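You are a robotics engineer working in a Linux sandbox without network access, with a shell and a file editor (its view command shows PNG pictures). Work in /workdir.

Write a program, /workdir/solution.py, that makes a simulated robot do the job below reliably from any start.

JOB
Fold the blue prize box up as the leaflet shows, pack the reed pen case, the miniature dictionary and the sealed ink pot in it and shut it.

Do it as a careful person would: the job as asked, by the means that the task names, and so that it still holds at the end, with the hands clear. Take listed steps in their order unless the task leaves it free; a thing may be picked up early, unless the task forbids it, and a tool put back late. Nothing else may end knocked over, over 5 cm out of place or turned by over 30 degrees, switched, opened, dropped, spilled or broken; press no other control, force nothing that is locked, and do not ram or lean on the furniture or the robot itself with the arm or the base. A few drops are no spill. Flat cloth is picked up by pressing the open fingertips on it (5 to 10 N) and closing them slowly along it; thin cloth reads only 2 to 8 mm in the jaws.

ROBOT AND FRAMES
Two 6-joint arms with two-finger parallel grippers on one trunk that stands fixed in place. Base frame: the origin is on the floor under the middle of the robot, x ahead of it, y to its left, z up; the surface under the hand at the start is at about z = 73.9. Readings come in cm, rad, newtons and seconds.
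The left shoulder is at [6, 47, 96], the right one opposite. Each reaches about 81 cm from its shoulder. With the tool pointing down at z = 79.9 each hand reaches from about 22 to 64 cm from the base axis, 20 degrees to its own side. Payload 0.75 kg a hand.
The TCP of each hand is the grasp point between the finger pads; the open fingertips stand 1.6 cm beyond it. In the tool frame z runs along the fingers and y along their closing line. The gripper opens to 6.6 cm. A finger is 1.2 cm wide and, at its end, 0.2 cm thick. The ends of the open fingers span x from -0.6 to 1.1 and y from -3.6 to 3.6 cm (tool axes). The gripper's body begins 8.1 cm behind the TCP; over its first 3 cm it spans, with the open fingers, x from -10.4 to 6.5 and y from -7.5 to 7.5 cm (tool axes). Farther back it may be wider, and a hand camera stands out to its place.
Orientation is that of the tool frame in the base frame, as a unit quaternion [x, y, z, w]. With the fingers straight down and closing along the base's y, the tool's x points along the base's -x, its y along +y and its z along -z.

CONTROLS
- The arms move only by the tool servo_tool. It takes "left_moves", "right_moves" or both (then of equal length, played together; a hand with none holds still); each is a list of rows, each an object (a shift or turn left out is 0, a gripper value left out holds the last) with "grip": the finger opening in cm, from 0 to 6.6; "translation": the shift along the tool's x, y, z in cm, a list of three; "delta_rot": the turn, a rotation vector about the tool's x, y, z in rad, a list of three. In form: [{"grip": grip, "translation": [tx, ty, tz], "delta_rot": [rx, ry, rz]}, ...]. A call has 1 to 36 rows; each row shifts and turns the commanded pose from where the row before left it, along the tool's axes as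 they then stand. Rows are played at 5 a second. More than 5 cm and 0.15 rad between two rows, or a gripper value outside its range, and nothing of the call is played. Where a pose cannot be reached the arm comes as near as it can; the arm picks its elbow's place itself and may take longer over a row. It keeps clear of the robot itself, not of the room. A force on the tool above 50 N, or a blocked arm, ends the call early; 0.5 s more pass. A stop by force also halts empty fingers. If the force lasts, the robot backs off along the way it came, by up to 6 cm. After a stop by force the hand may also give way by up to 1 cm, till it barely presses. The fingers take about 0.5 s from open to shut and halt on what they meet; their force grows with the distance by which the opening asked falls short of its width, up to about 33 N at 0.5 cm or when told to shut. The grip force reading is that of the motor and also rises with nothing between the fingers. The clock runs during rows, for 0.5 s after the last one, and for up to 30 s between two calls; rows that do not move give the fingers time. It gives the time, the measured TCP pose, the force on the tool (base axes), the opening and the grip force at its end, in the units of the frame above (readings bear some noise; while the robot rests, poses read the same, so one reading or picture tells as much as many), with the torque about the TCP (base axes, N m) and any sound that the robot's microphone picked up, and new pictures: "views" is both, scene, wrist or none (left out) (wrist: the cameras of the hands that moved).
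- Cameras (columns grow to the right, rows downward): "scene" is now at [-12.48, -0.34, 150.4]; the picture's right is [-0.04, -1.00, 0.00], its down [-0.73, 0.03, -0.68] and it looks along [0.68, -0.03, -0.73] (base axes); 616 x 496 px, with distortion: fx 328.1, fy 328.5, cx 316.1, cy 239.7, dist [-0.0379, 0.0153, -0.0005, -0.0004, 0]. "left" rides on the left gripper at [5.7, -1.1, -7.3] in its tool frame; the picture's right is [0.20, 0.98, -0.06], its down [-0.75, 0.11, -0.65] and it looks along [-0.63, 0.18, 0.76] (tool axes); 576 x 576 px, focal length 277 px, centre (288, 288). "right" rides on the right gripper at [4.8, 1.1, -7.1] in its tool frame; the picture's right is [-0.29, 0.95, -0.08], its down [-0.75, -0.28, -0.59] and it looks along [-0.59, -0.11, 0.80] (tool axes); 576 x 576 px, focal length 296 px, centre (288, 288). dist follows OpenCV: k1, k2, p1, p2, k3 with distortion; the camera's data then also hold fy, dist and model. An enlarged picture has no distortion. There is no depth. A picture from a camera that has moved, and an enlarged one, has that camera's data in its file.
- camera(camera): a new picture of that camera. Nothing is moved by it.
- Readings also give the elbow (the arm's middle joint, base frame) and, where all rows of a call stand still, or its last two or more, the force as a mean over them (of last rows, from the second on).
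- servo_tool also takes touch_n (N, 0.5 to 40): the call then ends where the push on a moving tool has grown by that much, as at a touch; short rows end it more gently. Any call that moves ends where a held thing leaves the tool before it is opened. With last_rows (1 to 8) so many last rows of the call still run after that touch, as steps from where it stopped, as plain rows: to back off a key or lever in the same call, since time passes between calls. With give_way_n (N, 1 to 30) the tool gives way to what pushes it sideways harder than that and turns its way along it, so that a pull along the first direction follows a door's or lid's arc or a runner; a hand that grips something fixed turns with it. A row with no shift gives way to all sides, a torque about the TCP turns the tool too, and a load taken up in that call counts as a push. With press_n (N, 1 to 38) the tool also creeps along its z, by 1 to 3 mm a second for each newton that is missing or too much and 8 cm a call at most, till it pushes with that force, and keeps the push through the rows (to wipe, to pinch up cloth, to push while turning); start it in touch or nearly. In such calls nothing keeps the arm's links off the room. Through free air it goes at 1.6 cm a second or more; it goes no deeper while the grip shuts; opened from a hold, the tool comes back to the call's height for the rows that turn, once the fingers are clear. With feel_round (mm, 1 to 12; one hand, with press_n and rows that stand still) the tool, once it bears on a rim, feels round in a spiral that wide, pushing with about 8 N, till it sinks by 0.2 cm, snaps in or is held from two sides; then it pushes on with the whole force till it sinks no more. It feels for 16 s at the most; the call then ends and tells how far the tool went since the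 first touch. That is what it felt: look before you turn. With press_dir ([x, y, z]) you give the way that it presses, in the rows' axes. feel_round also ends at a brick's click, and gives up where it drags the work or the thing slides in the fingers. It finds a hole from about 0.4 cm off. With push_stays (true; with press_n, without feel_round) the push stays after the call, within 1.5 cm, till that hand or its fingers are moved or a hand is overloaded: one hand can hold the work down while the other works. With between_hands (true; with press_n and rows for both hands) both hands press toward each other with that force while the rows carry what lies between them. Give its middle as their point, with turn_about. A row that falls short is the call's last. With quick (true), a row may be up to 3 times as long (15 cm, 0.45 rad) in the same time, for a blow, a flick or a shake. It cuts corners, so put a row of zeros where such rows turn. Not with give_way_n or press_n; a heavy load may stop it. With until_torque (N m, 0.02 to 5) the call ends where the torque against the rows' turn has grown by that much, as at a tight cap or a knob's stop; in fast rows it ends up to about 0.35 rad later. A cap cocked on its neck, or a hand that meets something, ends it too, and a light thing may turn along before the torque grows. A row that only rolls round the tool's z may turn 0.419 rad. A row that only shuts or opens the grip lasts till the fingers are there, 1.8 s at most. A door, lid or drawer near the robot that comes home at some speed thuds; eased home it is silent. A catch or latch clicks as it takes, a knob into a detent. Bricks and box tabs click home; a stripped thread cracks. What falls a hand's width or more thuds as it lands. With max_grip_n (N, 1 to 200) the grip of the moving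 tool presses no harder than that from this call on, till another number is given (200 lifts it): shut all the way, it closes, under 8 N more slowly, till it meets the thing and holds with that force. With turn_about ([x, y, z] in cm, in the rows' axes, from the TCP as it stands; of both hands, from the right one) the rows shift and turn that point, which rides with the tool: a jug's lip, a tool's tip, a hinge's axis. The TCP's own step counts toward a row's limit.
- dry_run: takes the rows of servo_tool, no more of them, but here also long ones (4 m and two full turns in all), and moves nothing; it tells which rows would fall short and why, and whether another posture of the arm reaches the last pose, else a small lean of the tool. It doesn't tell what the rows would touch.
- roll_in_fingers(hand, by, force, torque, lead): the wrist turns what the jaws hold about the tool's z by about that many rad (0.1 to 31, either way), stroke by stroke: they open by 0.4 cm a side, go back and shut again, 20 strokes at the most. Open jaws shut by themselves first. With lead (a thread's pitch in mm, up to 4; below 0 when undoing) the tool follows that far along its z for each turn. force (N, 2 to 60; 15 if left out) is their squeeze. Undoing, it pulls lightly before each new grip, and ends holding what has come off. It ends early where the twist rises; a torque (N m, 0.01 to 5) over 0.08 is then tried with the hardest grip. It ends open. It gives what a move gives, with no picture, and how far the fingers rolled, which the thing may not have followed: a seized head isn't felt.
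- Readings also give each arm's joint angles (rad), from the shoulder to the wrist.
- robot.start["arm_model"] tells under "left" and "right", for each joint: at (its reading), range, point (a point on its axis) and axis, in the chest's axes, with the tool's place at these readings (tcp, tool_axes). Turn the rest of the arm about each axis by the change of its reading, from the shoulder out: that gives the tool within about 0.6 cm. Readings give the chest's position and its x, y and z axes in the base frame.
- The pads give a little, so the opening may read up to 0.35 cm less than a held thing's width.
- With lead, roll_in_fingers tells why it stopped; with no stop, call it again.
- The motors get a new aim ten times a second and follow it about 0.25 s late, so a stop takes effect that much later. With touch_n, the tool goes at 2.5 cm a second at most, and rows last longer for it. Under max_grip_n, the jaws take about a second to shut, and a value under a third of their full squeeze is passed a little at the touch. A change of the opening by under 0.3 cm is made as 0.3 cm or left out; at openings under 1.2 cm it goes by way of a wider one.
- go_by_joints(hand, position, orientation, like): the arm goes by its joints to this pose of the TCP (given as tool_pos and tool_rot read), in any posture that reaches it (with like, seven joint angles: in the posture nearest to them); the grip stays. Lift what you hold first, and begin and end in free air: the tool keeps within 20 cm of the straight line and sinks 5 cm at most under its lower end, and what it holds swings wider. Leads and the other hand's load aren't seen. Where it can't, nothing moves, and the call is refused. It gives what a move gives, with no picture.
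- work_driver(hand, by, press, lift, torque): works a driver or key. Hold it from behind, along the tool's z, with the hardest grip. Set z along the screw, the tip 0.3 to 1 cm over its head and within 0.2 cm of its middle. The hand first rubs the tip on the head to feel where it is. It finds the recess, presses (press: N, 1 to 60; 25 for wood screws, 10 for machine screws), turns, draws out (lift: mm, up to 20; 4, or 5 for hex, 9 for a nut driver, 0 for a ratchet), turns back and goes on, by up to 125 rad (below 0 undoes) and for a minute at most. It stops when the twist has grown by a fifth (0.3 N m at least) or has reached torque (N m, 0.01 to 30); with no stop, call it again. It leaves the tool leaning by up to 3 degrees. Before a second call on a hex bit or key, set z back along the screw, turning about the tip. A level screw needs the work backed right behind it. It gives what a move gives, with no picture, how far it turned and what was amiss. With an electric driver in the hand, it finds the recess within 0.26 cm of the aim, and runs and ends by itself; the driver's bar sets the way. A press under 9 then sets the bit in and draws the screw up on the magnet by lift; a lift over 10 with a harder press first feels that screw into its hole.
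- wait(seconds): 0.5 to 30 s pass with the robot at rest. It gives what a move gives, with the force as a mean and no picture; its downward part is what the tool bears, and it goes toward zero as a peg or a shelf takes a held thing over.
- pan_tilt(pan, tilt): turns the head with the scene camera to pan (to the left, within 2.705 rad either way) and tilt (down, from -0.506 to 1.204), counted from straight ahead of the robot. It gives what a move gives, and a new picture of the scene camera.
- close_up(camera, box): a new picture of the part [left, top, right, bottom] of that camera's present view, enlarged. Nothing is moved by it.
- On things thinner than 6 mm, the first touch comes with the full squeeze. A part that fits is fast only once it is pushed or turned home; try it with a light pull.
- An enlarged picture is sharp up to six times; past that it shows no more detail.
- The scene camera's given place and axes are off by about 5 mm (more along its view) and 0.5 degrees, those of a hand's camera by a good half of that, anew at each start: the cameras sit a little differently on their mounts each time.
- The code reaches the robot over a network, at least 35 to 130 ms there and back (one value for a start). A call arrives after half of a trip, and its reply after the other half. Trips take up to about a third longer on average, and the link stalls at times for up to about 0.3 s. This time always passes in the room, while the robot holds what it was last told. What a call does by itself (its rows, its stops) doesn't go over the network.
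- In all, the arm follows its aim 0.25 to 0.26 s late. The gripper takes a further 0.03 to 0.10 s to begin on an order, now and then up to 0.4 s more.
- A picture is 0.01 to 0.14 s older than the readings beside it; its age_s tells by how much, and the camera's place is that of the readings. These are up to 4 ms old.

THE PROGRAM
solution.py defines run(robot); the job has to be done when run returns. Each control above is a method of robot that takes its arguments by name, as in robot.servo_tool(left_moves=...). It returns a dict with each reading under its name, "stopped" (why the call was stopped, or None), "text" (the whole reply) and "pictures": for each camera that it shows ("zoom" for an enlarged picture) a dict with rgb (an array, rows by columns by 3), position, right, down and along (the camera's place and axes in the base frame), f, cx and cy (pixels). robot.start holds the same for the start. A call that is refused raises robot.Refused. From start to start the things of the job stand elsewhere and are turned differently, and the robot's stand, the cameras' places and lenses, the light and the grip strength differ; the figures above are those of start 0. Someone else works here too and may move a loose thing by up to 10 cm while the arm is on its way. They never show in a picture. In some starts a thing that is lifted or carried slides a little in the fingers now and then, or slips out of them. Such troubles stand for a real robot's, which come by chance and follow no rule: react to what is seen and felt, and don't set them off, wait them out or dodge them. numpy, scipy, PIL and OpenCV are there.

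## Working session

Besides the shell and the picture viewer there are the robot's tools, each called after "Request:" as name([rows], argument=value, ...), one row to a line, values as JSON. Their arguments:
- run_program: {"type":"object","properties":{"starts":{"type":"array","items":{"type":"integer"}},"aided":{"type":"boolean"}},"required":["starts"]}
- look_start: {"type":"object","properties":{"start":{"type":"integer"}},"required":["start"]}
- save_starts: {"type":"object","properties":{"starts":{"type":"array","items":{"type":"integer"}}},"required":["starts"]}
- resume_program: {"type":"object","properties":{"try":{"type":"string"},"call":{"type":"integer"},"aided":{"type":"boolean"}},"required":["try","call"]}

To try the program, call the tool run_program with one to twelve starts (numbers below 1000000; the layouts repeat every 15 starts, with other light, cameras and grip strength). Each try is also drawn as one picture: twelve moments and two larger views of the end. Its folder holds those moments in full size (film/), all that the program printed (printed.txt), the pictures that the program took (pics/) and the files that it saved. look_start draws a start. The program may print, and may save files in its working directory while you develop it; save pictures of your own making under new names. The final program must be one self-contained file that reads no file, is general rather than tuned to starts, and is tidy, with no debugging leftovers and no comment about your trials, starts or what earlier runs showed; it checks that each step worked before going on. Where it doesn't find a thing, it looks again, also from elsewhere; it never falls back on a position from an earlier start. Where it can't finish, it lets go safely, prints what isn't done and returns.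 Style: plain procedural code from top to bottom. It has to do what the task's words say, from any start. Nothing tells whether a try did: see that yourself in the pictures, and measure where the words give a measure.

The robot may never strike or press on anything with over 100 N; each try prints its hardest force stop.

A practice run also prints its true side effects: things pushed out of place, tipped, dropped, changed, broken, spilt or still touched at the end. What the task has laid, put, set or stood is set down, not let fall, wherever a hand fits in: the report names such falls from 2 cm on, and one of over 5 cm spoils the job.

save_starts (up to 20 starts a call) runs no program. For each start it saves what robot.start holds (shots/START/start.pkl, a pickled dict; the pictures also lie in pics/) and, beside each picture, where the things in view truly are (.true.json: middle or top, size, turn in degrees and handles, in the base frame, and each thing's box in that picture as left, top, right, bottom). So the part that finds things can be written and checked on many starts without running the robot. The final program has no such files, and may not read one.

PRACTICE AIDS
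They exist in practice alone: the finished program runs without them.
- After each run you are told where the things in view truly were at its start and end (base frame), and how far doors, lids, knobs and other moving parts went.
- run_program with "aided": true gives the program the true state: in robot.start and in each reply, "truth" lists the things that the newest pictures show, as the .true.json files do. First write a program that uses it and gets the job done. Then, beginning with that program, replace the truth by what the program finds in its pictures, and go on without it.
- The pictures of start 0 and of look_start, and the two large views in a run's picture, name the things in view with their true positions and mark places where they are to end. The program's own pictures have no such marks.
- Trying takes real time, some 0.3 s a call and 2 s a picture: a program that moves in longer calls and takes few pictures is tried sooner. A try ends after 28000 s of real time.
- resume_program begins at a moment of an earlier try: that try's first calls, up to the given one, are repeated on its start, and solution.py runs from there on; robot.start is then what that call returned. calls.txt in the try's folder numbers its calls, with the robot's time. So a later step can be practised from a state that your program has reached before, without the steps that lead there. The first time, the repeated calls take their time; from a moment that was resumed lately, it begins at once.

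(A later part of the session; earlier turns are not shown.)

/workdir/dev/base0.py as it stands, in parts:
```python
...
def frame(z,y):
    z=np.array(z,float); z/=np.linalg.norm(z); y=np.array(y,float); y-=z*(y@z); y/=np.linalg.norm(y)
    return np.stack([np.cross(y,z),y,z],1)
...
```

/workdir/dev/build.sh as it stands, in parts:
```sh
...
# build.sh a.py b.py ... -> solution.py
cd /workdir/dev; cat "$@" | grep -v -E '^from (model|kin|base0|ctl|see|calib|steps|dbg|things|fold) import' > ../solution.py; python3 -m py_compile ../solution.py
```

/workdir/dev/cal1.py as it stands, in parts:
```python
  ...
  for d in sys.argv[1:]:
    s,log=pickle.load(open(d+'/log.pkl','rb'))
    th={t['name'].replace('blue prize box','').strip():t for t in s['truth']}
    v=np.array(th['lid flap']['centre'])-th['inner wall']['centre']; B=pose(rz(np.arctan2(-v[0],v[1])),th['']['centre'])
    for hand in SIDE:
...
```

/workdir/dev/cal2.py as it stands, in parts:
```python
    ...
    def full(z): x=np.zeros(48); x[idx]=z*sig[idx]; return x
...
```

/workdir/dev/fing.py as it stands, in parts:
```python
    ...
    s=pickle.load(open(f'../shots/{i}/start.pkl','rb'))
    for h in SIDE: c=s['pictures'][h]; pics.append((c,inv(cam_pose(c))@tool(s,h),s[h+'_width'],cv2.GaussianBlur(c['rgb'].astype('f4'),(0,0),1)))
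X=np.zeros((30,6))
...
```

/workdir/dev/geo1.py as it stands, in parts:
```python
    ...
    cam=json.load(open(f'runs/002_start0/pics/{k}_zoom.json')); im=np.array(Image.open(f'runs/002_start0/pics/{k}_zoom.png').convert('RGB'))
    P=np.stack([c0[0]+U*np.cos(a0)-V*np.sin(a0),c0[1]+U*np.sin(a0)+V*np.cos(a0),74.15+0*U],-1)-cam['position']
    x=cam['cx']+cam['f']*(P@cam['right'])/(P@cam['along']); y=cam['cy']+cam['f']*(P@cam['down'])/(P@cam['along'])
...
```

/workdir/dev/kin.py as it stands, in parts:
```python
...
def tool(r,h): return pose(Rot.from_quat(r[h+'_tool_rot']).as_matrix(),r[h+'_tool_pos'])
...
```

```bash
cd /workdir/dev; cp model.py model_old.py; cat > model.py <<'EOF'
import cv2
import numpy as np
from scipy.optimize import least_squares
from scipy.spatial.transform import Rotation as Rot

X, Y, Z = np.eye(3)


# ---------------------------------------------------------------- poses

def rotm(w):
    return cv2.Rodrigues(np.asarray(w, float))[0]


def rotv(R):
    return Rot.from_matrix(R).as_rotvec()


def rz(a):
    c, s = np.cos(a), np.sin(a)
    return np.array([[c, -s, 0], [s, c, 0], [0, 0, 1.]])


def ry(a):
    c, s = np.cos(a), np.sin(a)
    return np.array([[c, 0, s], [0, 1., 0], [-s, 0, c]])


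def pose(R=None, p=(0, 0, 0)):
    T = np.eye(4)
    T[:3, 3] = p
    if R is not None:
        T[:3, :3] = R
    return T


def inv(T):
    return pose(T[:3, :3].T, -T[:3, :3].T @ T[:3, 3])


def apply(T, P):
    return np.asarray(P, float) @ T[:3, :3].T + T[:3, 3]


def nudge(x):
    return pose(rotm(x[3:6]), x[:3])


def gap(A, B):
    return np.r_[A[:3, 3] - B[:3, 3], rotv(A[:3, :3] @ B[:3, :3].T)]


def unit(v):
    return v / (np.linalg.norm(v, axis=-1, keepdims=True) + 1e-12)


def yaw_of(T):
    return np.degrees(np.arctan2(T[1, 0], T[0, 0]))


def sin(deg):
    return np.sin(np.radians(deg))


def cos(deg):
    return np.cos(np.radians(deg))


# ---------------------------------------------------------------- the box
# Box frame: origin in the middle of the floor's card, x to the far side, y to the lid, z up.

HALF = 0.15


def mirrored(half):
    return half + [(-u, v) for u, v in half[::-1]]


def make_panels():
    """name: (parent, point of the crease, direction of the crease, outline on the flat blank)"""
    panels = {
        'floor': (None, None, None, mirrored([(8.65, -6.65), (8.65, 6.65)])),
        'front': ('floor', (0, -6.65), (-1, 0), mirrored([(8.85, -10.97), (8.85, -6.65)])),
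        'top': ('front', (0, -10.97), (-1, 0), mirrored([(8.45, -11.64), (8.45, -10.97)])),
        'inner': ('top', (0, -11.64), (-1, 0), mirrored([(8.13, -15.74), (8.45, -11.64)])),
        'back': ('floor', (0, 6.65), (1, 0), mirrored([(8.7, 6.65), (8.7, 10.95)])),
        'lid': ('back', (0, 10.95), (1, 0), mirrored([(8.3, 10.95), (8.3, 23.25)])),
        'flap': ('lid', (0, 23.25), (1, 0), mirrored([(7.75, 23.25), (6.6, 26.72)]))}
    for s, side in ((1, 'far'), (-1, 'near')):
        for name, parent, point, axis, outline in (
                (side, 'floor', (s * 8.65, 0), (0, -s), [(8.65, -6.33), (13, -6.33), (13, 6.33), (8.65, 6.33)]),
                (side + '_fe', side, (0, -6.33), (-1, 0),
                 [(9.04, -11.9), (11.85, -11.9), (12.83, -9.93), (12.83, -6.33), (9.04, -6.33)]),
                (side + '_be', side, (0, 6.33), (1, 0),
                 [(9.04, 6.33), (12.83, 6.33), (12.83, 9.4), (11.85, 11.37), (9.04, 11.37)]),
                (side + '_wing', 'lid', (s * 8.22, 0), (0, -s),
                 [(8.22, 11.65), (9.0, 11.85), (9.7, 12.4), (10.7, 13.55), (11.77, 15.45), (11.77, 21.25), (8.22, 22.5)])):
            panels[name] = (parent, point, axis, [(s * u, v) for u, v in outline][::s])
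    return panels


PANELS = make_panels()
NAMES = list(PANELS)
HINGES = NAMES[1:]


def prism(outline, low, high):
    """Planes (n, d) with n.p + d <= 0 inside; the two faces come first."""
    a = np.array(outline, float)
    e = np.roll(a, -1, 0) - a
    n = unit(np.c_[e[:, 1], -e[:, 0]])
    planes = np.r_[[[0, 0, 1, -high], [0, 0, -1, low]], np.c_[n, 0 * a[:, 0], -(n * a).sum(1)]]
    return np.r_[planes, np.repeat(planes[-1:], 10 - len(planes), 0)]


SOLIDS = np.array([prism(PANELS[n][3], -HALF, HALF) for n in NAMES])


def make_rims(step=0.4):
    """Points along the cut edges on both faces: panel index, place, direction."""
    rows = []
    for i, name in enumerate(NAMES):
        outline = np.c_[PANELS[name][3], np.zeros(len(PANELS[name][3]))]
        for a, b in zip(outline, np.roll(outline, -1, 0)):
            count = int(np.linalg.norm(b - a) / step)
            for t in (np.arange(count) + .5) / max(count, 1):
                p, d = a + t * (b - a), unit(b - a)
                creased = (SOLIDS @ np.r_[p + 0.1 * np.cross(d, Z), 1] <= 0).all(1).any()
                if not creased:
                    tab = 0.29 * (name == 'inner' and 3.05 < abs(p[0]) < 6.45)
                    rows += [np.r_[i, p + [0, -tab, z], d] for z in (HALF, -HALF)]
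    rows = np.array(rows)
    return rows[:, 0].astype(int), rows[:, 1:4], rows[:, 4:]


RIM_PANEL, RIM_POINT, RIM_ALONG = make_rims()


def hangs_on(name, hinge):
    return name is not None and (name == hinge or hangs_on(PANELS[name][0], hinge))


CARRIED = {h: np.array([hangs_on(n, h) for n in NAMES]) for h in NAMES}


def frames(angles):
    """Each panel's move from the flat blank, for crease angles in degrees."""
    F = {'floor': np.eye(4)}
    for name in HINGES:
        parent, point, axis, _ = PANELS[name]
        R, p = rotm(np.radians(angles.get(name, 0)) * np.array([*axis, 0.])), np.array([*point, 0.])
        F[name] = F[parent] @ pose(R, p - R @ p)
    return F


EOF
cat > see.py <<'EOF'
from kin import *
# ---------------------------------------------------------------- pictures

def cam_pose(pic):
    R = np.stack([pic['right'], pic['down'], pic['along']], 1)
    return pose(Rot.from_matrix(R).as_matrix(), pic['position'])


def project(pic, Q):
    depth = np.maximum(Q[..., 2], 0.1)
    x, y = Q[..., 0] / depth, Q[..., 1] / depth
    if pic.get('dist') is not None:
        k1, k2, p1, p2, k3 = pic['dist']
        r = x * x + y * y
        g = 1 + r * (k1 + r * (k2 + r * k3))
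        x, y = x * g + 2 * p1 * x * y + p2 * (r + 2 * x * x), y * g + p1 * (r + 2 * y * y) + 2 * p2 * x * y
    return np.stack([pic['cx'] + pic['f'] * x - .5, pic['cy'] + pic.get('fy', pic['f']) * y - .5], -1)


def rays(pic, uv):
    """Rays of a picture without distortion, scaled to depth 1."""
    return np.concatenate([(uv + .5 - [pic['cx'], pic['cy']]) / pic['f'], np.ones_like(uv[..., :1])], -1)


def sample(image, uv):
    return cv2.remap(image, uv[..., 0].astype('f4'), uv[..., 1].astype('f4'), cv2.INTER_LINEAR,
                     borderMode=cv2.BORDER_REPLICATE)


def in_view(pic, uv, margin=3):
    return (uv > margin).all(-1) & (uv < np.array(pic['rgb'].shape[1::-1]) - 1 - margin).all(-1)


def edge_normals(pic, Q, along):
    uv = project(pic, Q)
    t = unit(project(pic, Q + 0.01 * along) - uv)
    return uv, np.stack([t[:, 1], -t[:, 0]], 1)


def pixel_slopes(pic, Q, normal):
    uv = project(pic, Q)
    return np.stack([((project(pic, Q + 1e-3 * e) - uv) * normal).sum(1) * 1e3 for e in np.eye(3)], 1)


def placed(planes, T):
    n = planes[..., :3] @ T[:3, :3].T
    return np.concatenate([n, (planes[..., 3] - n @ T[:3, 3])[..., None]], -1)


def cast(solids, ray):
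    """First hit of rays from the origin on convex solids: depth, solid (-1 for none), plane."""
    solids = solids.astype('f4')
    slope = (solids[..., :3].reshape(-1, 3) @ ray.T.astype('f4')).reshape(*solids.shape[:2], -1) + 1e-9
    t = -solids[..., 3:] / slope
    enter = np.where(slope < 0, t, -1e9)
    near = enter.max(1)
    near[(near > np.where(slope > 0, t, 1e9).min(1)) | (near < 0)] = 1e9
    first, k = near.argmin(0), np.arange(len(ray))
    depth = near[first, k]
    return depth, np.where(depth < 1e8, first, -1), enter[first, :, k].argmax(1)


def blue_ratio(rgb):
    return (rgb[..., 2] - rgb[..., 0]) / (rgb[..., 2] + rgb[..., 0] + 12)


def prepare(pic, card=None):
    """Adds how much each pixel looks like the blue card; card is the card's blue ratio in this camera."""
    pic['soft'] = cv2.GaussianBlur(pic['rgb'].astype('f4'), (0, 0), 0.7)
    ratio = blue_ratio(pic['soft'])
    if card is None:
        bluish = ratio[ratio > 0.12]
        card = np.percentile(bluish, 70) if len(bluish) > 100 else 0.35
    pic['card'] = card
    pic['blue'] = np.clip((ratio / card - 0.3) / 0.45, 0, 1)
    pic['linear'] = pic['soft'][..., 2] - 0.6 * pic['soft'][..., 0]
    return pic


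def box_edges(pic, T, angles, hidden):
    """Cut edges that part blue from not blue, for a box at T in the camera's frame."""
    F = np.array([T @ f for f in frames(angles).values()])
    solids = np.array([placed(s, f) for s, f in zip(SOLIDS, F)] + list(hidden))
    G = F[RIM_PANEL]
    Q = np.einsum('nij,nj->ni', G[:, :3, :3], RIM_POINT) + G[:, :3, 3]
    uv, normal = edge_normals(pic, Q, np.einsum('nij,nj->ni', G[:, :3, :3], RIM_ALONG))
    k = np.flatnonzero(in_view(pic, uv) & (Q[:, 2] > 2))
    k = k[cast(solids, Q[k] / Q[k, 2:])[0] > Q[k, 2] - 0.03]
    sides = []
    for s in (-1.2, 1.2):
        _, solid, plane = cast(solids, Q[k] / Q[k, 2:] + np.c_[s * normal[k] / pic['f'], np.zeros(len(k))])
        sides.append(np.where(solid >= len(NAMES), 9, (solid >= 0) & (plane < 2)))
    sign = sides[0] - sides[1]
    return k[abs(sign) == 1], sign[abs(sign) == 1]


def peak(strength, offsets):
    """Sub-pixel place and height of the highest point of each row."""
    k, i = np.clip(strength.argmax(1), 3, strength.shape[1] - 4), np.arange(len(strength))
    near = np.stack([strength[i, k + j] for j in range(-3, 4)], 1)
    w = np.maximum(near - 0.3 * near.max(1, keepdims=True), 1e-9)
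    return offsets[k] + (offsets[1] - offsets[0]) * (w @ np.arange(-3, 4)) / w.sum(1), near.max(1)


def robust_step(J, e, scale, prior, pull):
    x = np.zeros(J.shape[1])
    for _ in range(8):
        w = 1 / (1 + ((e - J @ x) / scale) ** 2) / (3 * scale) ** 2
        info = (J.T * w) @ J
        x = np.linalg.solve(info + prior, (J.T * w) @ e + prior @ pull)
    return x, info


def fit_box(pic, T, angles, loose, hinges=(), hidden=(), reaches=(12, 8, 5, 3, 2)):
    """Fits the box's pose in the camera (loose: its six spreads) and some crease angles to the card's edges."""
    angles = dict(angles)
    prior = np.diag(1 / np.r_[loose, [0.3] * len(hinges)] ** 2)
    total = np.zeros(len(prior))
    for reach in reaches:
        k, sign = box_edges(pic, T, angles, hidden)
        if len(k) < 8:
            return dict(T=T, angles=angles, count=0, share=0, info=0 * prior)
        F = frames(angles)
        G = np.array(list(F.values()))[RIM_PANEL[k]]
        P = np.einsum('nij,nj->ni', G[:, :3, :3], RIM_POINT[k]) + G[:, :3, 3]
        uv, normal = edge_normals(pic, apply(T, P), np.einsum('nij,nj->ni', G[:, :3, :3], RIM_ALONG[k]) @ T[:3, :3].T)
        normal *= sign[:, None]
        s = np.arange(-reach - 2.5, reach + 2.6, 0.5)
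        line = uv[:, None] + s[:, None] * normal[:, None]
        blue, linear = sample(pic['blue'], line), sample(pic['linear'], line)
        s = s[2:-2]
        e, strength = peak((blue[:, :-4] - blue[:, 4:]) * (1 - 0.3 * (s / s[-1]) ** 2), s)
        e = peak((linear[:, :-4] - linear[:, 4:]) * (abs(s - e[:, None]) < 2.6), s)[0]
        ok = strength > 0.35
        g = pixel_slopes(pic, apply(T, P), normal) @ T[:3, :3]
        J = [g, np.cross(P, g)]
        for h in hinges:
            axis, point = F[h][:3, :2] @ PANELS[h][2], apply(F[h], [*PANELS[h][1], 0])
            J.append((CARRIED[h][RIM_PANEL[k]] * (np.cross(axis, P - point) * g).sum(1))[:, None])
        J = np.hstack(J)
        x, info = robust_step(J[ok], e[ok], reach / 5, prior, -total)
        total += x
        T = T @ nudge(x)
        for h, a in zip(hinges, x[6:]):
            angles[h] = angles.get(h, 0) + np.degrees(a)
    good = ok & (abs(e - J @ x) < 1.2)
    return dict(T=T, angles=angles, count=good.sum(), share=good.mean(), info=info, k=k, good=good, e=e - J @ x, g=g, ok=ok)


def finger_rims(width):
    """Points and directions along the outline of both fingers as the hand's camera sees them, in the tool frame."""
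    P, D = [], []
    y = width / 2 - 0.05
    for s in (-1, 1):
        for d in np.linspace(0.3, 3.8, 14):
            for start, way in (([-0.07, s * y, 1.6], [-0.353, s * 0.096, -1]), ([0.88, s * (y + 0.26), 1.6], [0.207, s * 0.422, -1])):
                P.append(np.array(start) + d * np.array(way))
                D.append(way)
        P += [[x, s * y, 1.6] for x in np.linspace(0.08, 0.73, 8)]
        D += [X] * 8
    return np.array(P), np.array(D)


def fit_fingers(pics, M, width):
    """The tool's true pose in its camera (M as given), from the open fingers in some pictures."""
    P, D = finger_rims(width)
    pic = pics[0]
    uv, normal = edge_normals(pic, apply(M, P), D @ M[:3, :3].T)
    a = np.arange(-0.9, 0.91, 0.06)
    grid = np.stack(np.meshgrid(a, a, a[::2]), -1).reshape(-1, 1, 3)
    uv = project(pic, apply(M, P) + grid)
    score = sum(np.minimum(np.linalg.norm(sample(p['soft'], uv + 2 * normal) - sample(p['soft'], uv - 2 * normal), axis=-1), 50).sum(1)
                for p in pics[:3])
    total = np.r_[grid[score.argmax(), 0] @ M[:3, :3], 0, 0, 0]
    prior = np.diag(1 / np.array([0.3] * 3 + [0.005] * 3) ** 2)
    for reach in (4, 2, 2):
        N = M @ nudge(total)
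        uv, normal = edge_normals(pic, apply(N, P), D @ N[:3, :3].T)
        s = np.arange(-reach - 2.5, reach + 2.6, 0.5)
        lines = [sample(p['soft'], uv[:, None] + s[:, None] * normal[:, None]) for p in pics]
        e = peak(sum(np.linalg.norm(v[:, 4:] - v[:, :-4], axis=-1) for v in lines), s[2:-2])[0]
        g = pixel_slopes(pic, apply(N, P), normal) @ N[:3, :3]
        x, info = robust_step(np.c_[g, np.cross(P, g)], e, reach / 5, prior, -total)
        total += x
    return M @ nudge(total), info + prior


def hull(points):
    """Planes of a solid given as two rings of four corners."""
    p = np.array(points, float)
    planes = []
    for a, b, c in ((0, 1, 2), (4, 5, 6), (0, 1, 5), (1, 2, 6), (2, 3, 7), (3, 0, 4)):
        n = unit(np.cross(p[b] - p[a], p[c] - p[a]))
        n *= np.sign(n @ (p[a] - p.mean(0)))
        planes.append(np.r_[n, -(p @ n).max()])
    return np.array(planes + planes[-1:] * 4)


def ring(x0, x1, y0, y1, z):
    return [(x0, y0, z), (x1, y0, z), (x1, y1, z), (x0, y1, z)]


def finger_solids(width):
    y = width / 2
    return [hull(ring(-0.3, 1.1, s * (y - 0.2), s * (y + 0.4), 1.8) + ring(-2.9, 3.3, s * (y + 0.3), s * (y + 3.3), -5.5)) for s in (-1, 1)]


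EOF
cat > dbg.py <<'EOF'
from see import *
def draw(pic,T,ang={},fit=None,sc=1):
    im=cv2.resize(pic['rgb'],None,fx=sc,fy=sc,interpolation=cv2.INTER_CUBIC); F=frames(ang)
    if fit is None or 'k' not in fit:
      for n,q in PANELS.items():
        Q=apply(T@F[n],np.c_[q[3],np.zeros(len(q[3]))])
        if (Q[:,2]>1).all(): cv2.polylines(im,[((project(pic,Q)+.5)*sc*16-8).astype('i4')],True,(255,255,0),1,cv2.LINE_AA,4)
    else:
      for k,g in zip(fit['k'],fit['good']):
        p=project(pic,apply(T@F[NAMES[RIM_PANEL[k]]],RIM_POINT[k]))
        cv2.circle(im,tuple(((p+.5)*sc).astype(int)),1,(0,255,0) if g else (255,0,0),-1)
    return im
EOF
cat > t.py <<'EOF'
from dbg import *
import pickle,time,collections
np.set_printoptions(precision=3,suppress=True,linewidth=200)
rows=[]
for d in ['../runs/004_start8','../runs/004_start11']:
    s,log=pickle.load(open(d+'/log.pkl','rb'))
    th={t['name'].replace('blue prize box','').strip():t for t in s['truth']}
    v=np.array(th['lid flap']['centre'])-th['inner wall']['centre']; B=pose(rz(np.arctan2(-v[0],v[1])),th['']['centre'])
    t0=time.time(); o=[]
    for h,r in log:
        c=prepare(r['pictures'][h]); C=cam_pose(c); hid=[placed(f,inv(C)@tool(r,h)) for f in finger_solids(0)]
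        f=fit_box(c,inv(C)@B,{},[3]*3+[.1]*3,hidden=hid,reaches=(60,40,25,15,8,5,3,2)); o.append((int(f['count']),round(float(f['share']),2)))
        if f['share']>0.6: rows.append(f)
    print(o,time.time()-t0)
# outline offsets per symmetric rim point, marginalising poses
key={}; ids=np.array([key.setdefault((round(abs(p[0]),2),round(p[1],2)),len(key)) for p in RIM_POINT]); n=len(key)
A=np.eye(n)*100; b=np.zeros(n)
for f in rows:
    m=f['ok']&(abs(f['e'])<2.5); k=f['k'][m]; g=f['g'][m]; J=np.c_[g,np.cross(RIM_POINT[k],g)]; K=np.zeros((len(k),n)); K[np.arange(len(k)),ids[k]]=(g*np.cross(RIM_ALONG[k],Z)).sum(1)
    N=np.eye(len(k))-J@np.linalg.pinv(J); A+=K.T@N@K; b+=K.T@N@f['e'][m]
x=np.linalg.solve(A,b); seg=collections.defaultdict(list)
for k in range(0,len(ids),2):
    if RIM_POINT[k,0]>0: seg[NAMES[RIM_PANEL[k]],tuple(np.cross(RIM_ALONG[k],Z)[:2].round(2).tolist())].append(x[ids[k]])
for s,v in seg.items(): print(s,np.round(np.array(v)*100).astype(int))
EOF
python3 t.py
```

```text
[(142, 0.78), (208, 0.87), (266, 0.97), (227, 0.97), (180, 0.91), (113, 0.87), (125, 0.93), (186, 0.89), (133, 0.84), (194, 0.88), (213, 0.83), (190, 0.85), (158, 0.89), (125, 0.88), (99, 0.89), (153, 0.94), (191, 0.84), (114, 0.87), (197, 0.76), (160, 0.87), (135, 0.93), (182, 0.9), (139, 0.84), (244, 0.85), (232, 0.97), (177, 0.85), (166, 0.84), (251, 0.9), (295, 0.91), (207, 0.98), (151, 0.86), (200, 0.96), (248, 0.87), (130, 0.88), (83, 0.93), (223, 0.87), (220, 0.79), (161, 0.82), (181, 0.86), (138, 0.95), (150, 0.8), (202, 0.8), (164, 0.83), (293, 0.86), (209, 0.8), (178, 0.97), (349, 0.89), (266, 0.89), (225, 0.81), (179, 0.94), (170, 0.89), (296, 0.89), (77, 0.74), (149, 0.79), (139, 0.88), (180, 0.98)] 1.6456565856933594
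[(182, 0.77), (117, 0.86), (185, 0.84), (294, 0.9), (215, 0.96), (176, 0.87), (126, 0.87), (123, 0.96), (217, 0.84), (117, 0.85), (193, 0.83), (179, 0.83), (155, 0.85), (176, 0.94), (209, 0.85), (104, 0.76), (91, 0.8), (194, 0.92), (96, 0.89), (176, 0.93), (216, 0.79), (214, 0.96), (239, 0.84), (169, 0.92), (104, 0.94), (172, 0.92), (145, 0.93), (240, 0.9), (198, 0.79), (196, 0.9), (132, 0.84), (190, 0.97), (109, 0.82), (150, 0.91), (148, 0.86), (231, 0.8), (221, 0.81), (163, 0.89), (186, 0.77), (94, 0.73), (176, 0.85), (168, 0.86), (138, 0.78), (146, 0.91), (166, 0.78), (247, 0.8), (195, 0.82), (227, 0.87), (220, 0.83), (240, 0.88), (181, 0.82), (210, 0.94), (181, 0.77), (203, 0.98), (327, 0.87), (209, 0.83)] 1.3157379627227783
('floor', (1.0, 0.0)) [1 5]
('front', (1.0, 0.0)) [ -7  -8  -6  -6  -6  -5  -6  -6  -9 -11]
('front', (0.0, -1.0)) [10]
('top', (1.0, 0.0)) [-7]
('inner', (1.0, -0.08)) [-7 -5 -5 -5 -5 -4 -6 -7 -7 -8]
('inner', (0.0, -1.0)) [ 2  2  2  2  2  2  2  8 10 15 14 15 13 16 16 13  3  2  2  1]
('back', (1.0, 0.0)) [-4 -4 -4 -4 -3 -4 -4 -3 -4 -4]
('back', (0.0, 1.0)) [8]
('lid', (1.0, 0.0)) [-1 -2  1 -1]
('lid', (0.0, 1.0)) [8]
('flap', (0.95, 0.31)) [ 2  1  1  0  0  0 -1 -1 -2]
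('flap', (0.0, 1.0)) [5 6 6 6 6 6 6 6 6 6 6 6 6 6 6 6]
('far', (0.0, -1.0)) [9]
('far', (1.0, 0.0)) [-4 -4 -3 -3 -4 -4 -3 -3 -3 -3 -3 -3 -3 -3 -3 -3 -3 -3 -3 -3 -3 -3 -4 -4 -3 -3 -3 -4 -4 -4 -5]
('far', (0.0, 1.0)) [6]
('far_fe', (0.0, -1.0)) [2 2 2 2 2 2 1]
('far_fe', (0.9, -0.45)) [-5 -5 -5 -5 -4]
('far_fe', (1.0, 0.0)) [-6 -5 -5 -5 -6 -6 -6 -5]
('far_fe', (-1.0, 0.0)) [4 4 2 0 2 1 1 0 0 2 2 4 3]
('far_be', (1.0, 0.0)) [-5 -6 -6 -5 -5 -5 -6]
('far_be', (0.9, 0.45)) [-6 -6 -6 -6 -7]
('far_be', (0.0, 1.0)) [-1  0  0  1  0  1  0]
('far_be', (-1.0, 0.0)) [4 4 4 4 4 4 4 4 4 4 4 4]
('far_wing', (0.25, -0.97)) [5 5]
('far_wing', (0.62, -0.79)) [4 7]
('far_wing', (0.75, -0.66)) [5 6 1]
('far_wing', (0.87, -0.49)) [-1  1 -1 -3 -5]
('far_wing', (1.0, 0.0)) [-6 -5 -5 -5 -5 -5 -5 -5 -5 -5 -5 -5 -5 -6]
('far_wing', (0.33, 0.94)) [ 1  3  5  6  8 10 12 13 15]
```

```bash
cd /workdir/dev; python3 - <<'EOF'
s=open('model.py').read()
for a,b in [("(8.85, -10.97), (8.85, -6.65)","(8.79, -10.97), (8.79, -6.65)"),("(8.45, -11.64), (8.45, -10.97)","(8.39, -11.64), (8.39, -10.97)"),("(8.13, -15.74), (8.45, -11.64)","(8.07, -15.76), (8.39, -11.64)"),
 ("(8.7, 6.65), (8.7, 10.95)","(8.66, 6.65), (8.66, 10.95)"),("(7.75, 23.25), (6.6, 26.72)","(7.77, 23.25), (6.56, 26.78)"),("(13, -6.33), (13, 6.33)","(12.97, -6.33), (12.97, 6.33)"),
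 ("[(9.04, -11.9), (11.85, -11.9), (12.83, -9.93), (12.83, -6.33), (9.04, -6.33)]","[(9.0, -11.92), (11.78, -11.92), (12.78, -9.93), (12.78, -6.33), (9.0, -6.33)]"),
 ("[(9.04, 6.33), (12.83, 6.33), (12.83, 9.4), (11.85, 11.37), (9.04, 11.37)]","[(9.0, 6.33), (12.78, 6.33), (12.78, 9.37), (11.78, 11.37), (9.0, 11.37)]"),
 ("[(8.22, 11.65), (9.0, 11.85), (9.7, 12.4), (10.7, 13.55), (11.77, 15.45), (11.77, 21.25), (8.22, 22.5)]","[(8.22, 11.6), (9.0, 11.8), (9.72, 12.35), (10.7, 13.52), (11.72, 15.45), (11.72, 21.27), (8.22, 22.66)]"),("0.29 * (name","0.41 * (name")]:
    assert a in s,a; s=s.replace(a,b)
open('model.py','w').write(s)
EOF
cat > kin.py <<'EOF'
from model import *
# ---------------------------------------------------------------- the arms

SIDE = {'left': 1, 'right': -1}
LOW = np.array([-3.054, -1.815, 0.035, -3.054, -1.833, -3.054])
HIGH = np.array([3.054, 1.222, 3.107, 3.054, 2.199, 3.054])
LINKS = np.array([[0, 0, 0], [5.96, 0, 30], [0, 0, 20], [0, 0, 10], [0, 0, 10.47], [0, 0, 9.5]])
WEIGHTS = np.array([0, 0.078, 0.032, 0.04, 0.04, 0.03])
TIP = pose(None, [0.4, 0, 1.6])
REACH = 59.3


def shoulder(h):
    return np.array([6., 47 * SIDE[h], 96])


def chain(h, q):
    """The tool's pose, the joints' axes and points, and gravity's torque on each joint."""
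    R, p, axes, points = np.eye(3), shoulder(h), [], []
    for j in range(6):
        pitch = j in (1, 2, 4)
        axes.append(R[:, 1 if pitch else 2])
        points.append(p)
        R = R @ (ry(q[j]) if pitch else rz(q[j]))
        p = p + R @ LINKS[j]
    axes, points = np.array(axes), np.array(points)
    middles = (points + np.r_[points[1:], [p]]) / 2
    levers = np.array([WEIGHTS[j:] @ (middles[j:] - points[j]) for j in range(6)])
    return pose(R, p), axes, points, axes[:, 1] * levers[:, 0] - axes[:, 0] * levers[:, 1]


def fk(h, q):
    return chain(h, q)[0]


def stretch(h, tip):
    """How far the wrist is from the shoulder for this pose of the fingertips."""
    return np.linalg.norm(apply(tip, [-0.4, 0, -21.57]) - shoulder(h))


def ik(h, T, like=None):
    upper, kink = np.hypot(5.96, 30), np.arctan2(5.96, 30)
    w = apply(T, [0, 0, -19.97]) - shoulder(h)
    bend = np.arccos(np.clip((w @ w - upper ** 2 - 900) / (60 * upper), -1, 1))
    waist = np.arctan2(w[1], w[0])
    lift = np.arctan2(np.hypot(*w[:2]), w[2]) - np.arctan2(30 * np.sin(bend), upper + 30 * np.cos(bend)) - kink
    M = (rz(waist) @ ry(lift + bend + kink)).T @ T[:3, :3]
    q = np.array([waist, lift, bend + kink, np.arctan2(M[1, 2], M[0, 2]), np.arccos(np.clip(M[2, 2], -1, 1)),
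                  np.arctan2(M[2, 1], -M[2, 0])])
    if like is None:
        return q
    ways = [like + (v - like + np.pi) % (2 * np.pi) - np.pi for v in (q, q * [1, 1, 1, 1, -1, 1] + [0, 0, 0, np.pi, 0, np.pi])]
    return min(ways, key=lambda v: abs(v - like).sum())


def joints(reply, h):
    s = -SIDE[h]
    return np.array(reply[h + '_joint angles'])[[0, 1, 3, 4, 5, 6]] * [s, 1, 1, s, 1, s]


def read_tool(reply, h):
    return pose(Rot.from_quat(reply[h + '_tool_rot']).as_matrix(), reply[h + '_tool_pos'])


def joint_errors(h, q, errors):
    """errors: six zero offsets, then the sag of shoulder, elbow and wrist under load, then the last joint's play."""
    load = chain(h, q)[3]
    return errors[:6] + load * errors[[6, 6, 7, 8, 8, 8]] + np.r_[np.zeros(5), errors[9] * np.tanh(10 * fk(h, q)[2, 1])]


def true_tool(reply, h, errors):
    q = joints(reply, h)
    T = fk(h, q + joint_errors(h, q, errors))
    T[:3, 3] += np.array(reply[h + '_tool_pos']) - fk(h, q)[:3, 3]
    return T


def aim(heading, lean, roll=0):
    """Fingers leaning from straight down toward a heading; at roll 0 they close level, the camera underneath."""
    return rz(np.radians(heading)) @ ry(np.radians(180 - lean)) @ rz(np.radians(roll))


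EOF
cat > ctl.py <<'EOF'
from see import *
# ---------------------------------------------------------------- moving

S = {}
ARM = {}


def begin(robot):
    S.update(robot=robot, reply=robot.start, scene=np.eye(4), card={}, angles={})
    S['lens'] = {k: v for k, v in robot.start['pictures']['scene'].items() if k != 'rgb'}
    for h in SIDE:
        T = read_tool(robot.start, h)
        ARM[h] = dict(errors=np.zeros(10), command=T, goal=T @ TIP, q=joints(robot.start, h), way=np.zeros(6, int),
                      trim=np.zeros(6), grip=robot.start[h + '_width'], views=[],
                      lag=np.radians([[0] * 6, [0.17, 0.5, 0.6, 0.17, 0.1, 0.2], [-0.17, -1.3, -0.2, -0.17, -0.3, -0.2]]),
                      mount=inv(T) @ cam_pose(robot.start['pictures'][h]))


def tip_of(h):
    return true_tool(S['reply'], h, ARM[h]['errors']) @ TIP


def width_of(h):
    return S['reply'][h + '_width']


def lag_scale(h, q):
    return np.array([1, np.clip(chain(h, q)[3][1] / 6.5, 0.3, 1.4), 1, 1, 1, 1])


def row_to(h, goal, grip):
    """One row toward a true pose of the fingertips; it leads each joint by what its friction holds back."""
    arm = ARM[h]
    q = ik(h, goal @ inv(TIP), arm['q'] + arm['errors'][:6])
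    q -= joint_errors(h, q, arm['errors'])
    way = np.where(abs(q - arm['q']) > 3e-4, np.sign(q - arm['q']), arm['way']).astype(int)
    arm['trim'] *= (way == arm['way']) * np.exp(-abs(q - arm['q']) / 0.1)
    arm['run'] = np.where(way == arm['way'], arm.get('run', 0), 0) + abs(q - arm['q'])
    arm['lead'] = arm['lag'][way, range(6)] * lag_scale(h, q) + arm['trim']
    command = fk(h, q + arm['lead'])
    step = inv(arm['command']) @ command
    row = {'translation': step[:3, 3].tolist(), 'delta_rot': rotv(step[:3, :3]).tolist()}
    if grip != arm['grip']:
        row['grip'] = float(grip)
    arm.update(q=q, way=way, command=command, goal=goal, grip=grip)
    return row


def between(A, B, t):
    return pose(A[:3, :3] @ rotm(t * rotv(A[:3, :3].T @ B[:3, :3])), A[:3, 3] + t * (B[:3, 3] - A[:3, 3]))


def send(rows, **options):
    count = len(next(iter(rows.values())))
    for i in range(0, count, 36):
        S['reply'] = S['robot'].servo_tool(**{h + '_moves': r[i:i + 36] for h, r in rows.items()}, **options)
        if S['reply']['stopped']:
            print('stopped:', S['reply']['stopped'])
            for h in rows:
                ARM[h].update(command=read_tool(S['reply'], h), goal=tip_of(h), q=joints(S['reply'], h),
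                              way=np.zeros(6, int), trim=np.zeros(6))
            return False
    return True


def move(paths, step=2.5, turn=0.11, within=None, **options):
    """Moves fingertips through poses, or (pose, opening) pairs, both hands in time with each other."""
    rows = {h: [] for h in paths}
    for i in range(max(map(len, paths.values()))):
        legs = {}
        for h, path in paths.items():
            key = path[min(i, len(path) - 1)]
            legs[h] = (ARM[h]['goal'], *(key if isinstance(key, tuple) else (key, ARM[h]['grip'])))
        spans = [gap(b, a) for a, b, _ in legs.values()]
        count = int(max(max(1, np.ceil(np.linalg.norm(d[:3]) / step), np.ceil(np.linalg.norm(d[3:]) / turn)) for d in spans))
        for h, (a, b, grip) in legs.items():
            rows[h] += [row_to(h, between(a, b, (k + 1) / count), grip) for k in range(count)]
    if not send(rows, **options):
        return False
    return within is None or settle(list(paths), within)


def settle(hands, within):
    """In free air: learns the joints' lag and works the rest of the error off."""
    for attempt in range(4):
        rows = {}
        for h in hands:
            arm = ARM[h]
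            error = arm['q'] - joints(S['reply'], h)
            if attempt == 0:
                learn = 0.35 * np.clip(error, -0.01, 0.01) * (arm['run'] > 0.03)
                arm['lag'][arm['way'], range(6)] += learn / lag_scale(h, arm['q'])
                arm['trim'] -= learn
            if np.linalg.norm(gap(arm['goal'], tip_of(h))[:3]) > within:
                off = abs(error) * [50, 50, 35, 15, 20, 4] > 0.4 * within
                way = np.where(off, np.sign(error), arm['way']).astype(int)
                arm['trim'] = np.clip(np.where(way == arm['way'], arm['trim'] + 0.9 * error * off, 0), -0.015, 0.015)
                arm['way'] = way
                rows[h] = [row_to(h, arm['goal'], arm['grip'])]
        if not rows:
            break
        if not send(rows):
            return False
    return True


EOF
cat > calib.py <<'EOF'
from ctl import *
# ---------------------------------------------------------------- finding the blank, and the hands' true places

def scene_picture(points, margin=6):
    """An enlarged picture of the scene camera that holds these points."""
    uv = project(S['lens'], apply(inv(S['scene'] @ cam_pose(S['lens'])), points))
    middle, half = (uv.min(0) + uv.max(0)) / 2, np.maximum(np.ptp(uv, axis=0) / 2 + margin, [45, 36])
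    box = np.clip(np.r_[middle - half, middle + half], 0, [616, 496] * 2)
    pic = S['robot'].close_up(camera='scene', box=[int(v) for v in box])['pictures']['zoom']
    pic['pose'] = S['scene'] @ cam_pose(pic)
    return prepare(pic, S['card'].get('scene'))


def hand_picture(h):
    pic = S['robot'].camera(camera=h)['pictures'][h]
    pic['pose'] = tip_of(h) @ inv(TIP) @ ARM[h]['mount']
    return prepare(pic, S['card'].get(h))


def arm_solids(h, tool=None, width=None):
    """Rough solids round the fingers, the gripper's body, both its cameras and the arm."""
    tool = tip_of(h) @ inv(TIP) if tool is None else tool
    parts = finger_solids(width_of(h) if width is None else width)
    for x0, x1, y0, y1, z0, z1 in HAND_BLOCKS:
        parts.append(hull(ring(x0, x1, y0, y1, z0) + ring(x0, x1, y0, y1, z1)))
    parts = [placed(p, tool) for p in parts]
    points = chain(h, ik(h, tool))[2]
    for a, b, r in ((points[4], points[2], 4), (points[2], points[1], 6)):
        R = rotm(unit(np.cross(Z, b - a)) * np.arccos(unit(b - a)[2]))
        parts.append(placed(hull(ring(-r, r, -r, r, -3) + ring(-r, r, -r, r, np.linalg.norm(b - a))), pose(R, a)))
    return parts


HAND_BLOCKS = ((-2.9, 3.3, -6.6, 6.6, -4.5, -8.1), (-3.3, 3.3, -7.6, 7.6, -8, -11), (3, 7.5, -3.2, 3.2, -6.4, -9.6),
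               (-13.5, -3, -3.2, 3.2, -8.5, -14.5), (-3.3, 3.3, -3.3, 3.3, -11, -22))


def hiding(pic, own=None):
    view = inv(pic['pose'])
    return [placed(p, view) for h in SIDE for p in arm_solids(h)[:2 if h == own else None]]


def top_view(pic, image, z, xs, ys):
    P = np.stack([*np.meshgrid(xs, ys, indexing='ij'), np.full((len(xs), len(ys)), z)], -1)
    uv = project(pic, apply(inv(pic['pose']), P))
    return sample(image, uv), in_view(pic, uv, 0)


def corners(B, angles):
    F = frames(angles)
    return np.concatenate([apply(B @ F[n], np.c_[PANELS[n][3], np.zeros(len(PANELS[n][3]))]) for n in NAMES])


def find_blank(z):
    """The flat blank's pose as the scene camera has it, with the fit behind it."""
    xs, ys = np.arange(10, 80, 0.4), np.arange(-60, 55, 0.4)
    pic = scene_picture([[x, y, z] for x in (22, 72) for y in (-50, 45)])
    blue, seen = top_view(pic, pic['blue'], z, xs, ys)
    blue = ((blue - 0.5) * seen).astype('f4')
    best = (-np.inf, None)
    for yaw in np.radians(np.arange(-180, 180, 3)):
        shape = np.zeros((161, 161), 'u1')
        for name in NAMES:
            cv2.fillPoly(shape, [np.round((np.array(PANELS[name][3]) @ rz(yaw)[:2, :2].T)[:, ::-1] / 0.4 + 80).astype('i4')], 1)
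        score = cv2.filter2D(blue, -1, 2. * shape - cv2.dilate(shape, np.ones((13, 13), 'u1')), borderType=cv2.BORDER_CONSTANT)
        i, j = np.unravel_index(score.argmax(), score.shape)
        if score[i, j] > best[0]:
            best = (score[i, j], pose(rz(yaw), [xs[i], ys[j], z]))
    pic = scene_picture(corners(best[1], {}))
    fit = fit_box(pic, inv(pic['pose']) @ best[1], {}, [2, 2, 2, 0.01, 0.01, 0.1], hidden=hiding(pic), reaches=(20, 12, 8, 5, 3, 2, 2))
    return pic, fit


def reachable(h, tip):
    """The same pose, drawn toward the shoulder as far as the arm needs."""
    tip = tip.copy()
    while stretch(h, tip) > REACH - 1:
        tip[:2, 3] += 0.3 * unit((shoulder(h) - apply(tip, [0, 0, -21.6]))[:2])
    return tip


def rest_pose(h):
    return pose(aim(-25 * SIDE[h], 0), [32, 36 * SIDE[h], 98])


def solve_arms():
    """Fits both arms' errors, their cameras' mounts and the blank's pose to the views taken."""
    spread = np.r_[np.radians([1.6, 0.8, 1, 4, 2.2, 2, 0.03, 0.2, 0.4, 0.3]), [0.3] * 3, [0.005] * 3]
    first = S['box']

    def unpack(x):
        return first @ pose(rz(0.03 * x[3]), 1.5 * x[:3]), {h: x[4 + 16 * i:20 + 16 * i] * spread for i, h in enumerate(SIDE)}

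    def misfit(x):
        B, values = unpack(x)
        out = [x[:14], x[20:30]]
        for h, v in values.items():
            out.append(ARM[h]['mount_weight'] @ v[10:])
            for reply, seen, weight in ARM[h]['views']:
                camera = true_tool(reply, h, v[:10]) @ inv(nudge(v[10:])) @ ARM[h]['mount']
                out.append(weight @ gap(inv(camera @ seen) @ B, np.eye(4)))
        return np.concatenate(out)

    result = least_squares(misfit, np.zeros(36), loss='soft_l1', f_scale=3, max_nfev=25, ftol=1e-3)
    S['box'], values = unpack(result.x)
    for h, v in values.items():
        ARM[h].update(errors=v[:10], mount=inv(nudge(v[10:])) @ ARM[h]['mount'])
        ARM[h]['goal'] = fk(h, ARM[h]['q'] + joint_errors(h, ARM[h]['q'], v[:10])) @ TIP
    return np.sqrt(np.mean(result.fun ** 2))


def view_weight(fit):
    """Square root of a fit's information, with some doubt added about where the camera stood."""
    C = inv(fit['T'])
    lever = np.eye(6)
    lever[:3, 3:] = np.cross(np.eye(3), C[:3, 3])
    doubt = np.linalg.inv(fit['info'] + 1e-3 * np.eye(6)) + lever @ np.diag([0.04] * 3 + [0.0015] * 3) ** 2 @ lever.T
    return np.linalg.cholesky(np.linalg.inv(doubt)).T


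def calibrate():
    move({h: [(rest_pose(h), 6.6)] for h in SIDE}, step=3.5, within=9)
    pic, fit = find_blank(74.1)
    S['card']['scene'] = pic['card']
    B = pic['pose'] @ fit['T']
    S['box'] = B = pose(rz(np.radians(yaw_of(B))), B[:3, 3])
    for h, s in SIDE.items():
        pics = []
        for heading, lean, roll, back, height in ((50, 5, 0, 4, 20), (5, 25, 40, 5, 14), (20, 20, -30, 8, 17), (60, 20, -55, 6, 13),
                                                  (100, 35, -30, 12, 10), (95, 20, 50, 6, 16)):
            R = aim(-s * heading, lean, -s * -roll)
            ahead = unit((R @ ARM[h]['mount'][:3, 2]) * [1, 1, 0])
            move({h: [reachable(h, pose(R, apply(B, [0, 4, height]) - back * ahead))] * 2}, step=3.5, within=9)
            view = hand_picture(h)
            seen = fit_box(view, inv(view['pose']) @ B, {}, [5] * 3 + [0.1] * 3, hidden=hiding(view, h), reaches=(60, 40, 25, 15, 8, 5, 3, 2))
            print(h, seen['count'], round(seen['share'], 2))
            pics.append(view)
            if seen['count'] > 50 and seen['share'] > 0.5:
                ARM[h]['views'].append(({k: v for k, v in S['reply'].items() if k.startswith(h)}, seen['T'], view_weight(seen)))
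        S['card'][h] = np.median([p['card'] for p in pics])
        M, info = fit_fingers(pics, inv(ARM[h]['mount']), width_of(h))
        ARM[h].update(mount=inv(M), mount_weight=np.linalg.cholesky(info).T)
        move({h: [rest_pose(h)]}, step=3.5, within=9)
    print('calibration misfit', solve_arms())
    pic, fit = find_blank(S['box'][2, 3])
    S['scene'] = S['box'] @ inv(fit['T']) @ inv(cam_pose(pic))


EOF
cat >> dbg.py <<'EOF'
import pickle,base64,time
from PIL import Image
np.set_printoptions(precision=2,suppress=True,linewidth=200)
TN={'':'floor','inner wall':'inner','wall top':'top','front wall':'front','back wall':'back','lid':'lid','lid flap':'flap','left side':'near','right side':'far','left front ear':'near_fe','right front ear':'far_fe','left back ear':'near_be','right back ear':'far_be','left lid wing':'near_wing','right lid wing':'far_wing'}
class Spy:
    def __init__(s,r): s.r=r; s.n=0; s.truth={}; s.fresh={}; s.start=r.start; s.Refused=r.Refused; s.note(r.start)
    def note(s,o):
        if o.get('truth') and o.get('pictures'):
            s.fresh={TN.get(t['name'].replace('blue prize box','').strip(),t['name']):t for t in o['truth']}; s.truth.update(s.fresh)
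    def __getattr__(s,n):
        f=getattr(s.r,n)
        def g(**k):
            s.n+=1; o=f(**k); s.note(o)
            if n not in('close_up','camera','dry_run'):
                for l in o['text'].split('\n'):
                    if l.strip() and not l.startswith(('time_s','left_','right_','chest','head pan')) and 'joints allow' not in l: print('   [%d %.0fs]'%(s.n,o['time_s']),l[:200])
            return o
        return g
def ckpt(tag):
    pickle.dump(({k:v for k,v in S.items() if k!='robot'},ARM,S['robot'].n),open('ck_%s.pkl'%tag,'wb')); print('CKPT',tag,S['robot'].n,'t',S['reply']['time_s'])
def restore(robot,blob):
    s,a,n=pickle.loads(base64.b64decode(blob)); S.update(s); ARM.update(a); S['robot']=Spy(robot); S['robot'].n=n
def tang(): return {k:round(t['now']) for k,t in S['robot'].fresh.items() if abs(t.get('now',0))>0.6}
def snap(tag,pts=None):
    pic=scene_picture(corners(S['box'],{}) if pts is None else pts); Image.fromarray(pic['rgb']).save('s_%03d_%s.png'%(S['robot'].n,tag)); f=S['robot'].fresh.get('floor',{})
    print(tag,'t',S['reply']['time_s'],tang(),f.get('centre'),f.get('yaw'),f.get('tilt'))
def rep(h,tag=''):
    B=inv(S['box']); print('  ',tag,h,'goal',(B@ARM[h]['goal'])[:3,3],'at',(B@tip_of(h))[:3,3],'F',S['reply'][h+'_wrist_force'],'w',width_of(h))
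EOF
cat > mk.py <<'EOF'
import sys,base64,re,os
# mk.py exp.py [ckpt.pkl]
os.chdir('/workdir/dev')
parts=[f for f in ['model.py','kin.py','see.py','ctl.py','calib.py','things.py','fold.py','steps.py'] if os.path.exists(f)]
if sys.argv[1]!='final': parts+=['dbg.py',sys.argv[1]]
s=''.join(open(f).read() for f in parts)
s=re.sub(r'(?m)^from (model|kin|see|ctl|calib|things|fold|steps|dbg) import \*\n','',s)
if len(sys.argv)>2: s+='\nBLOB=%r\n'%base64.b64encode(open('/workdir/'+sys.argv[2],'rb').read())
compile(s,'s','exec'); open('../solution.py','w').write(s)
EOF
sed -i '1s/.*/from calib import */' dbg.py
cat > e1.py <<'EOF'
def run(robot):
    begin(Spy(robot)); calibrate(); ckpt('cal')
    print(S['box'][:3,3],yaw_of(S['box']),gap(S['scene']@cam_pose(S['lens']),cam_pose(S['lens'])),S['card'])
    for h in SIDE: print(np.degrees(ARM[h]['errors']),np.degrees(ARM[h]['lag'][1:]))
    B=S['box']; h='right'
    for p in [(0,0,8),(-5,0,2),(-10,-3,2),(-10,-3,4),(5,-3,2),(6,-3,2),(6,-3,1)]:
        move({h:[(B@pose(aim(60,20),p),0)]}); rep(h); n=S['robot'].n; settle([h],0.1); rep(h,S['robot'].n-n)
    for z in [.6,.4,.2,0,-.2,-.5,-1]:
        move({h:[B@pose(aim(60,20),(6,-3,z))]}); rep(h)
    print(robot.dry_run(right_moves=[{'translation':[0,0,-1]}])['text'])
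EOF
python3 mk.py e1.py
```

```text
(no output)
```

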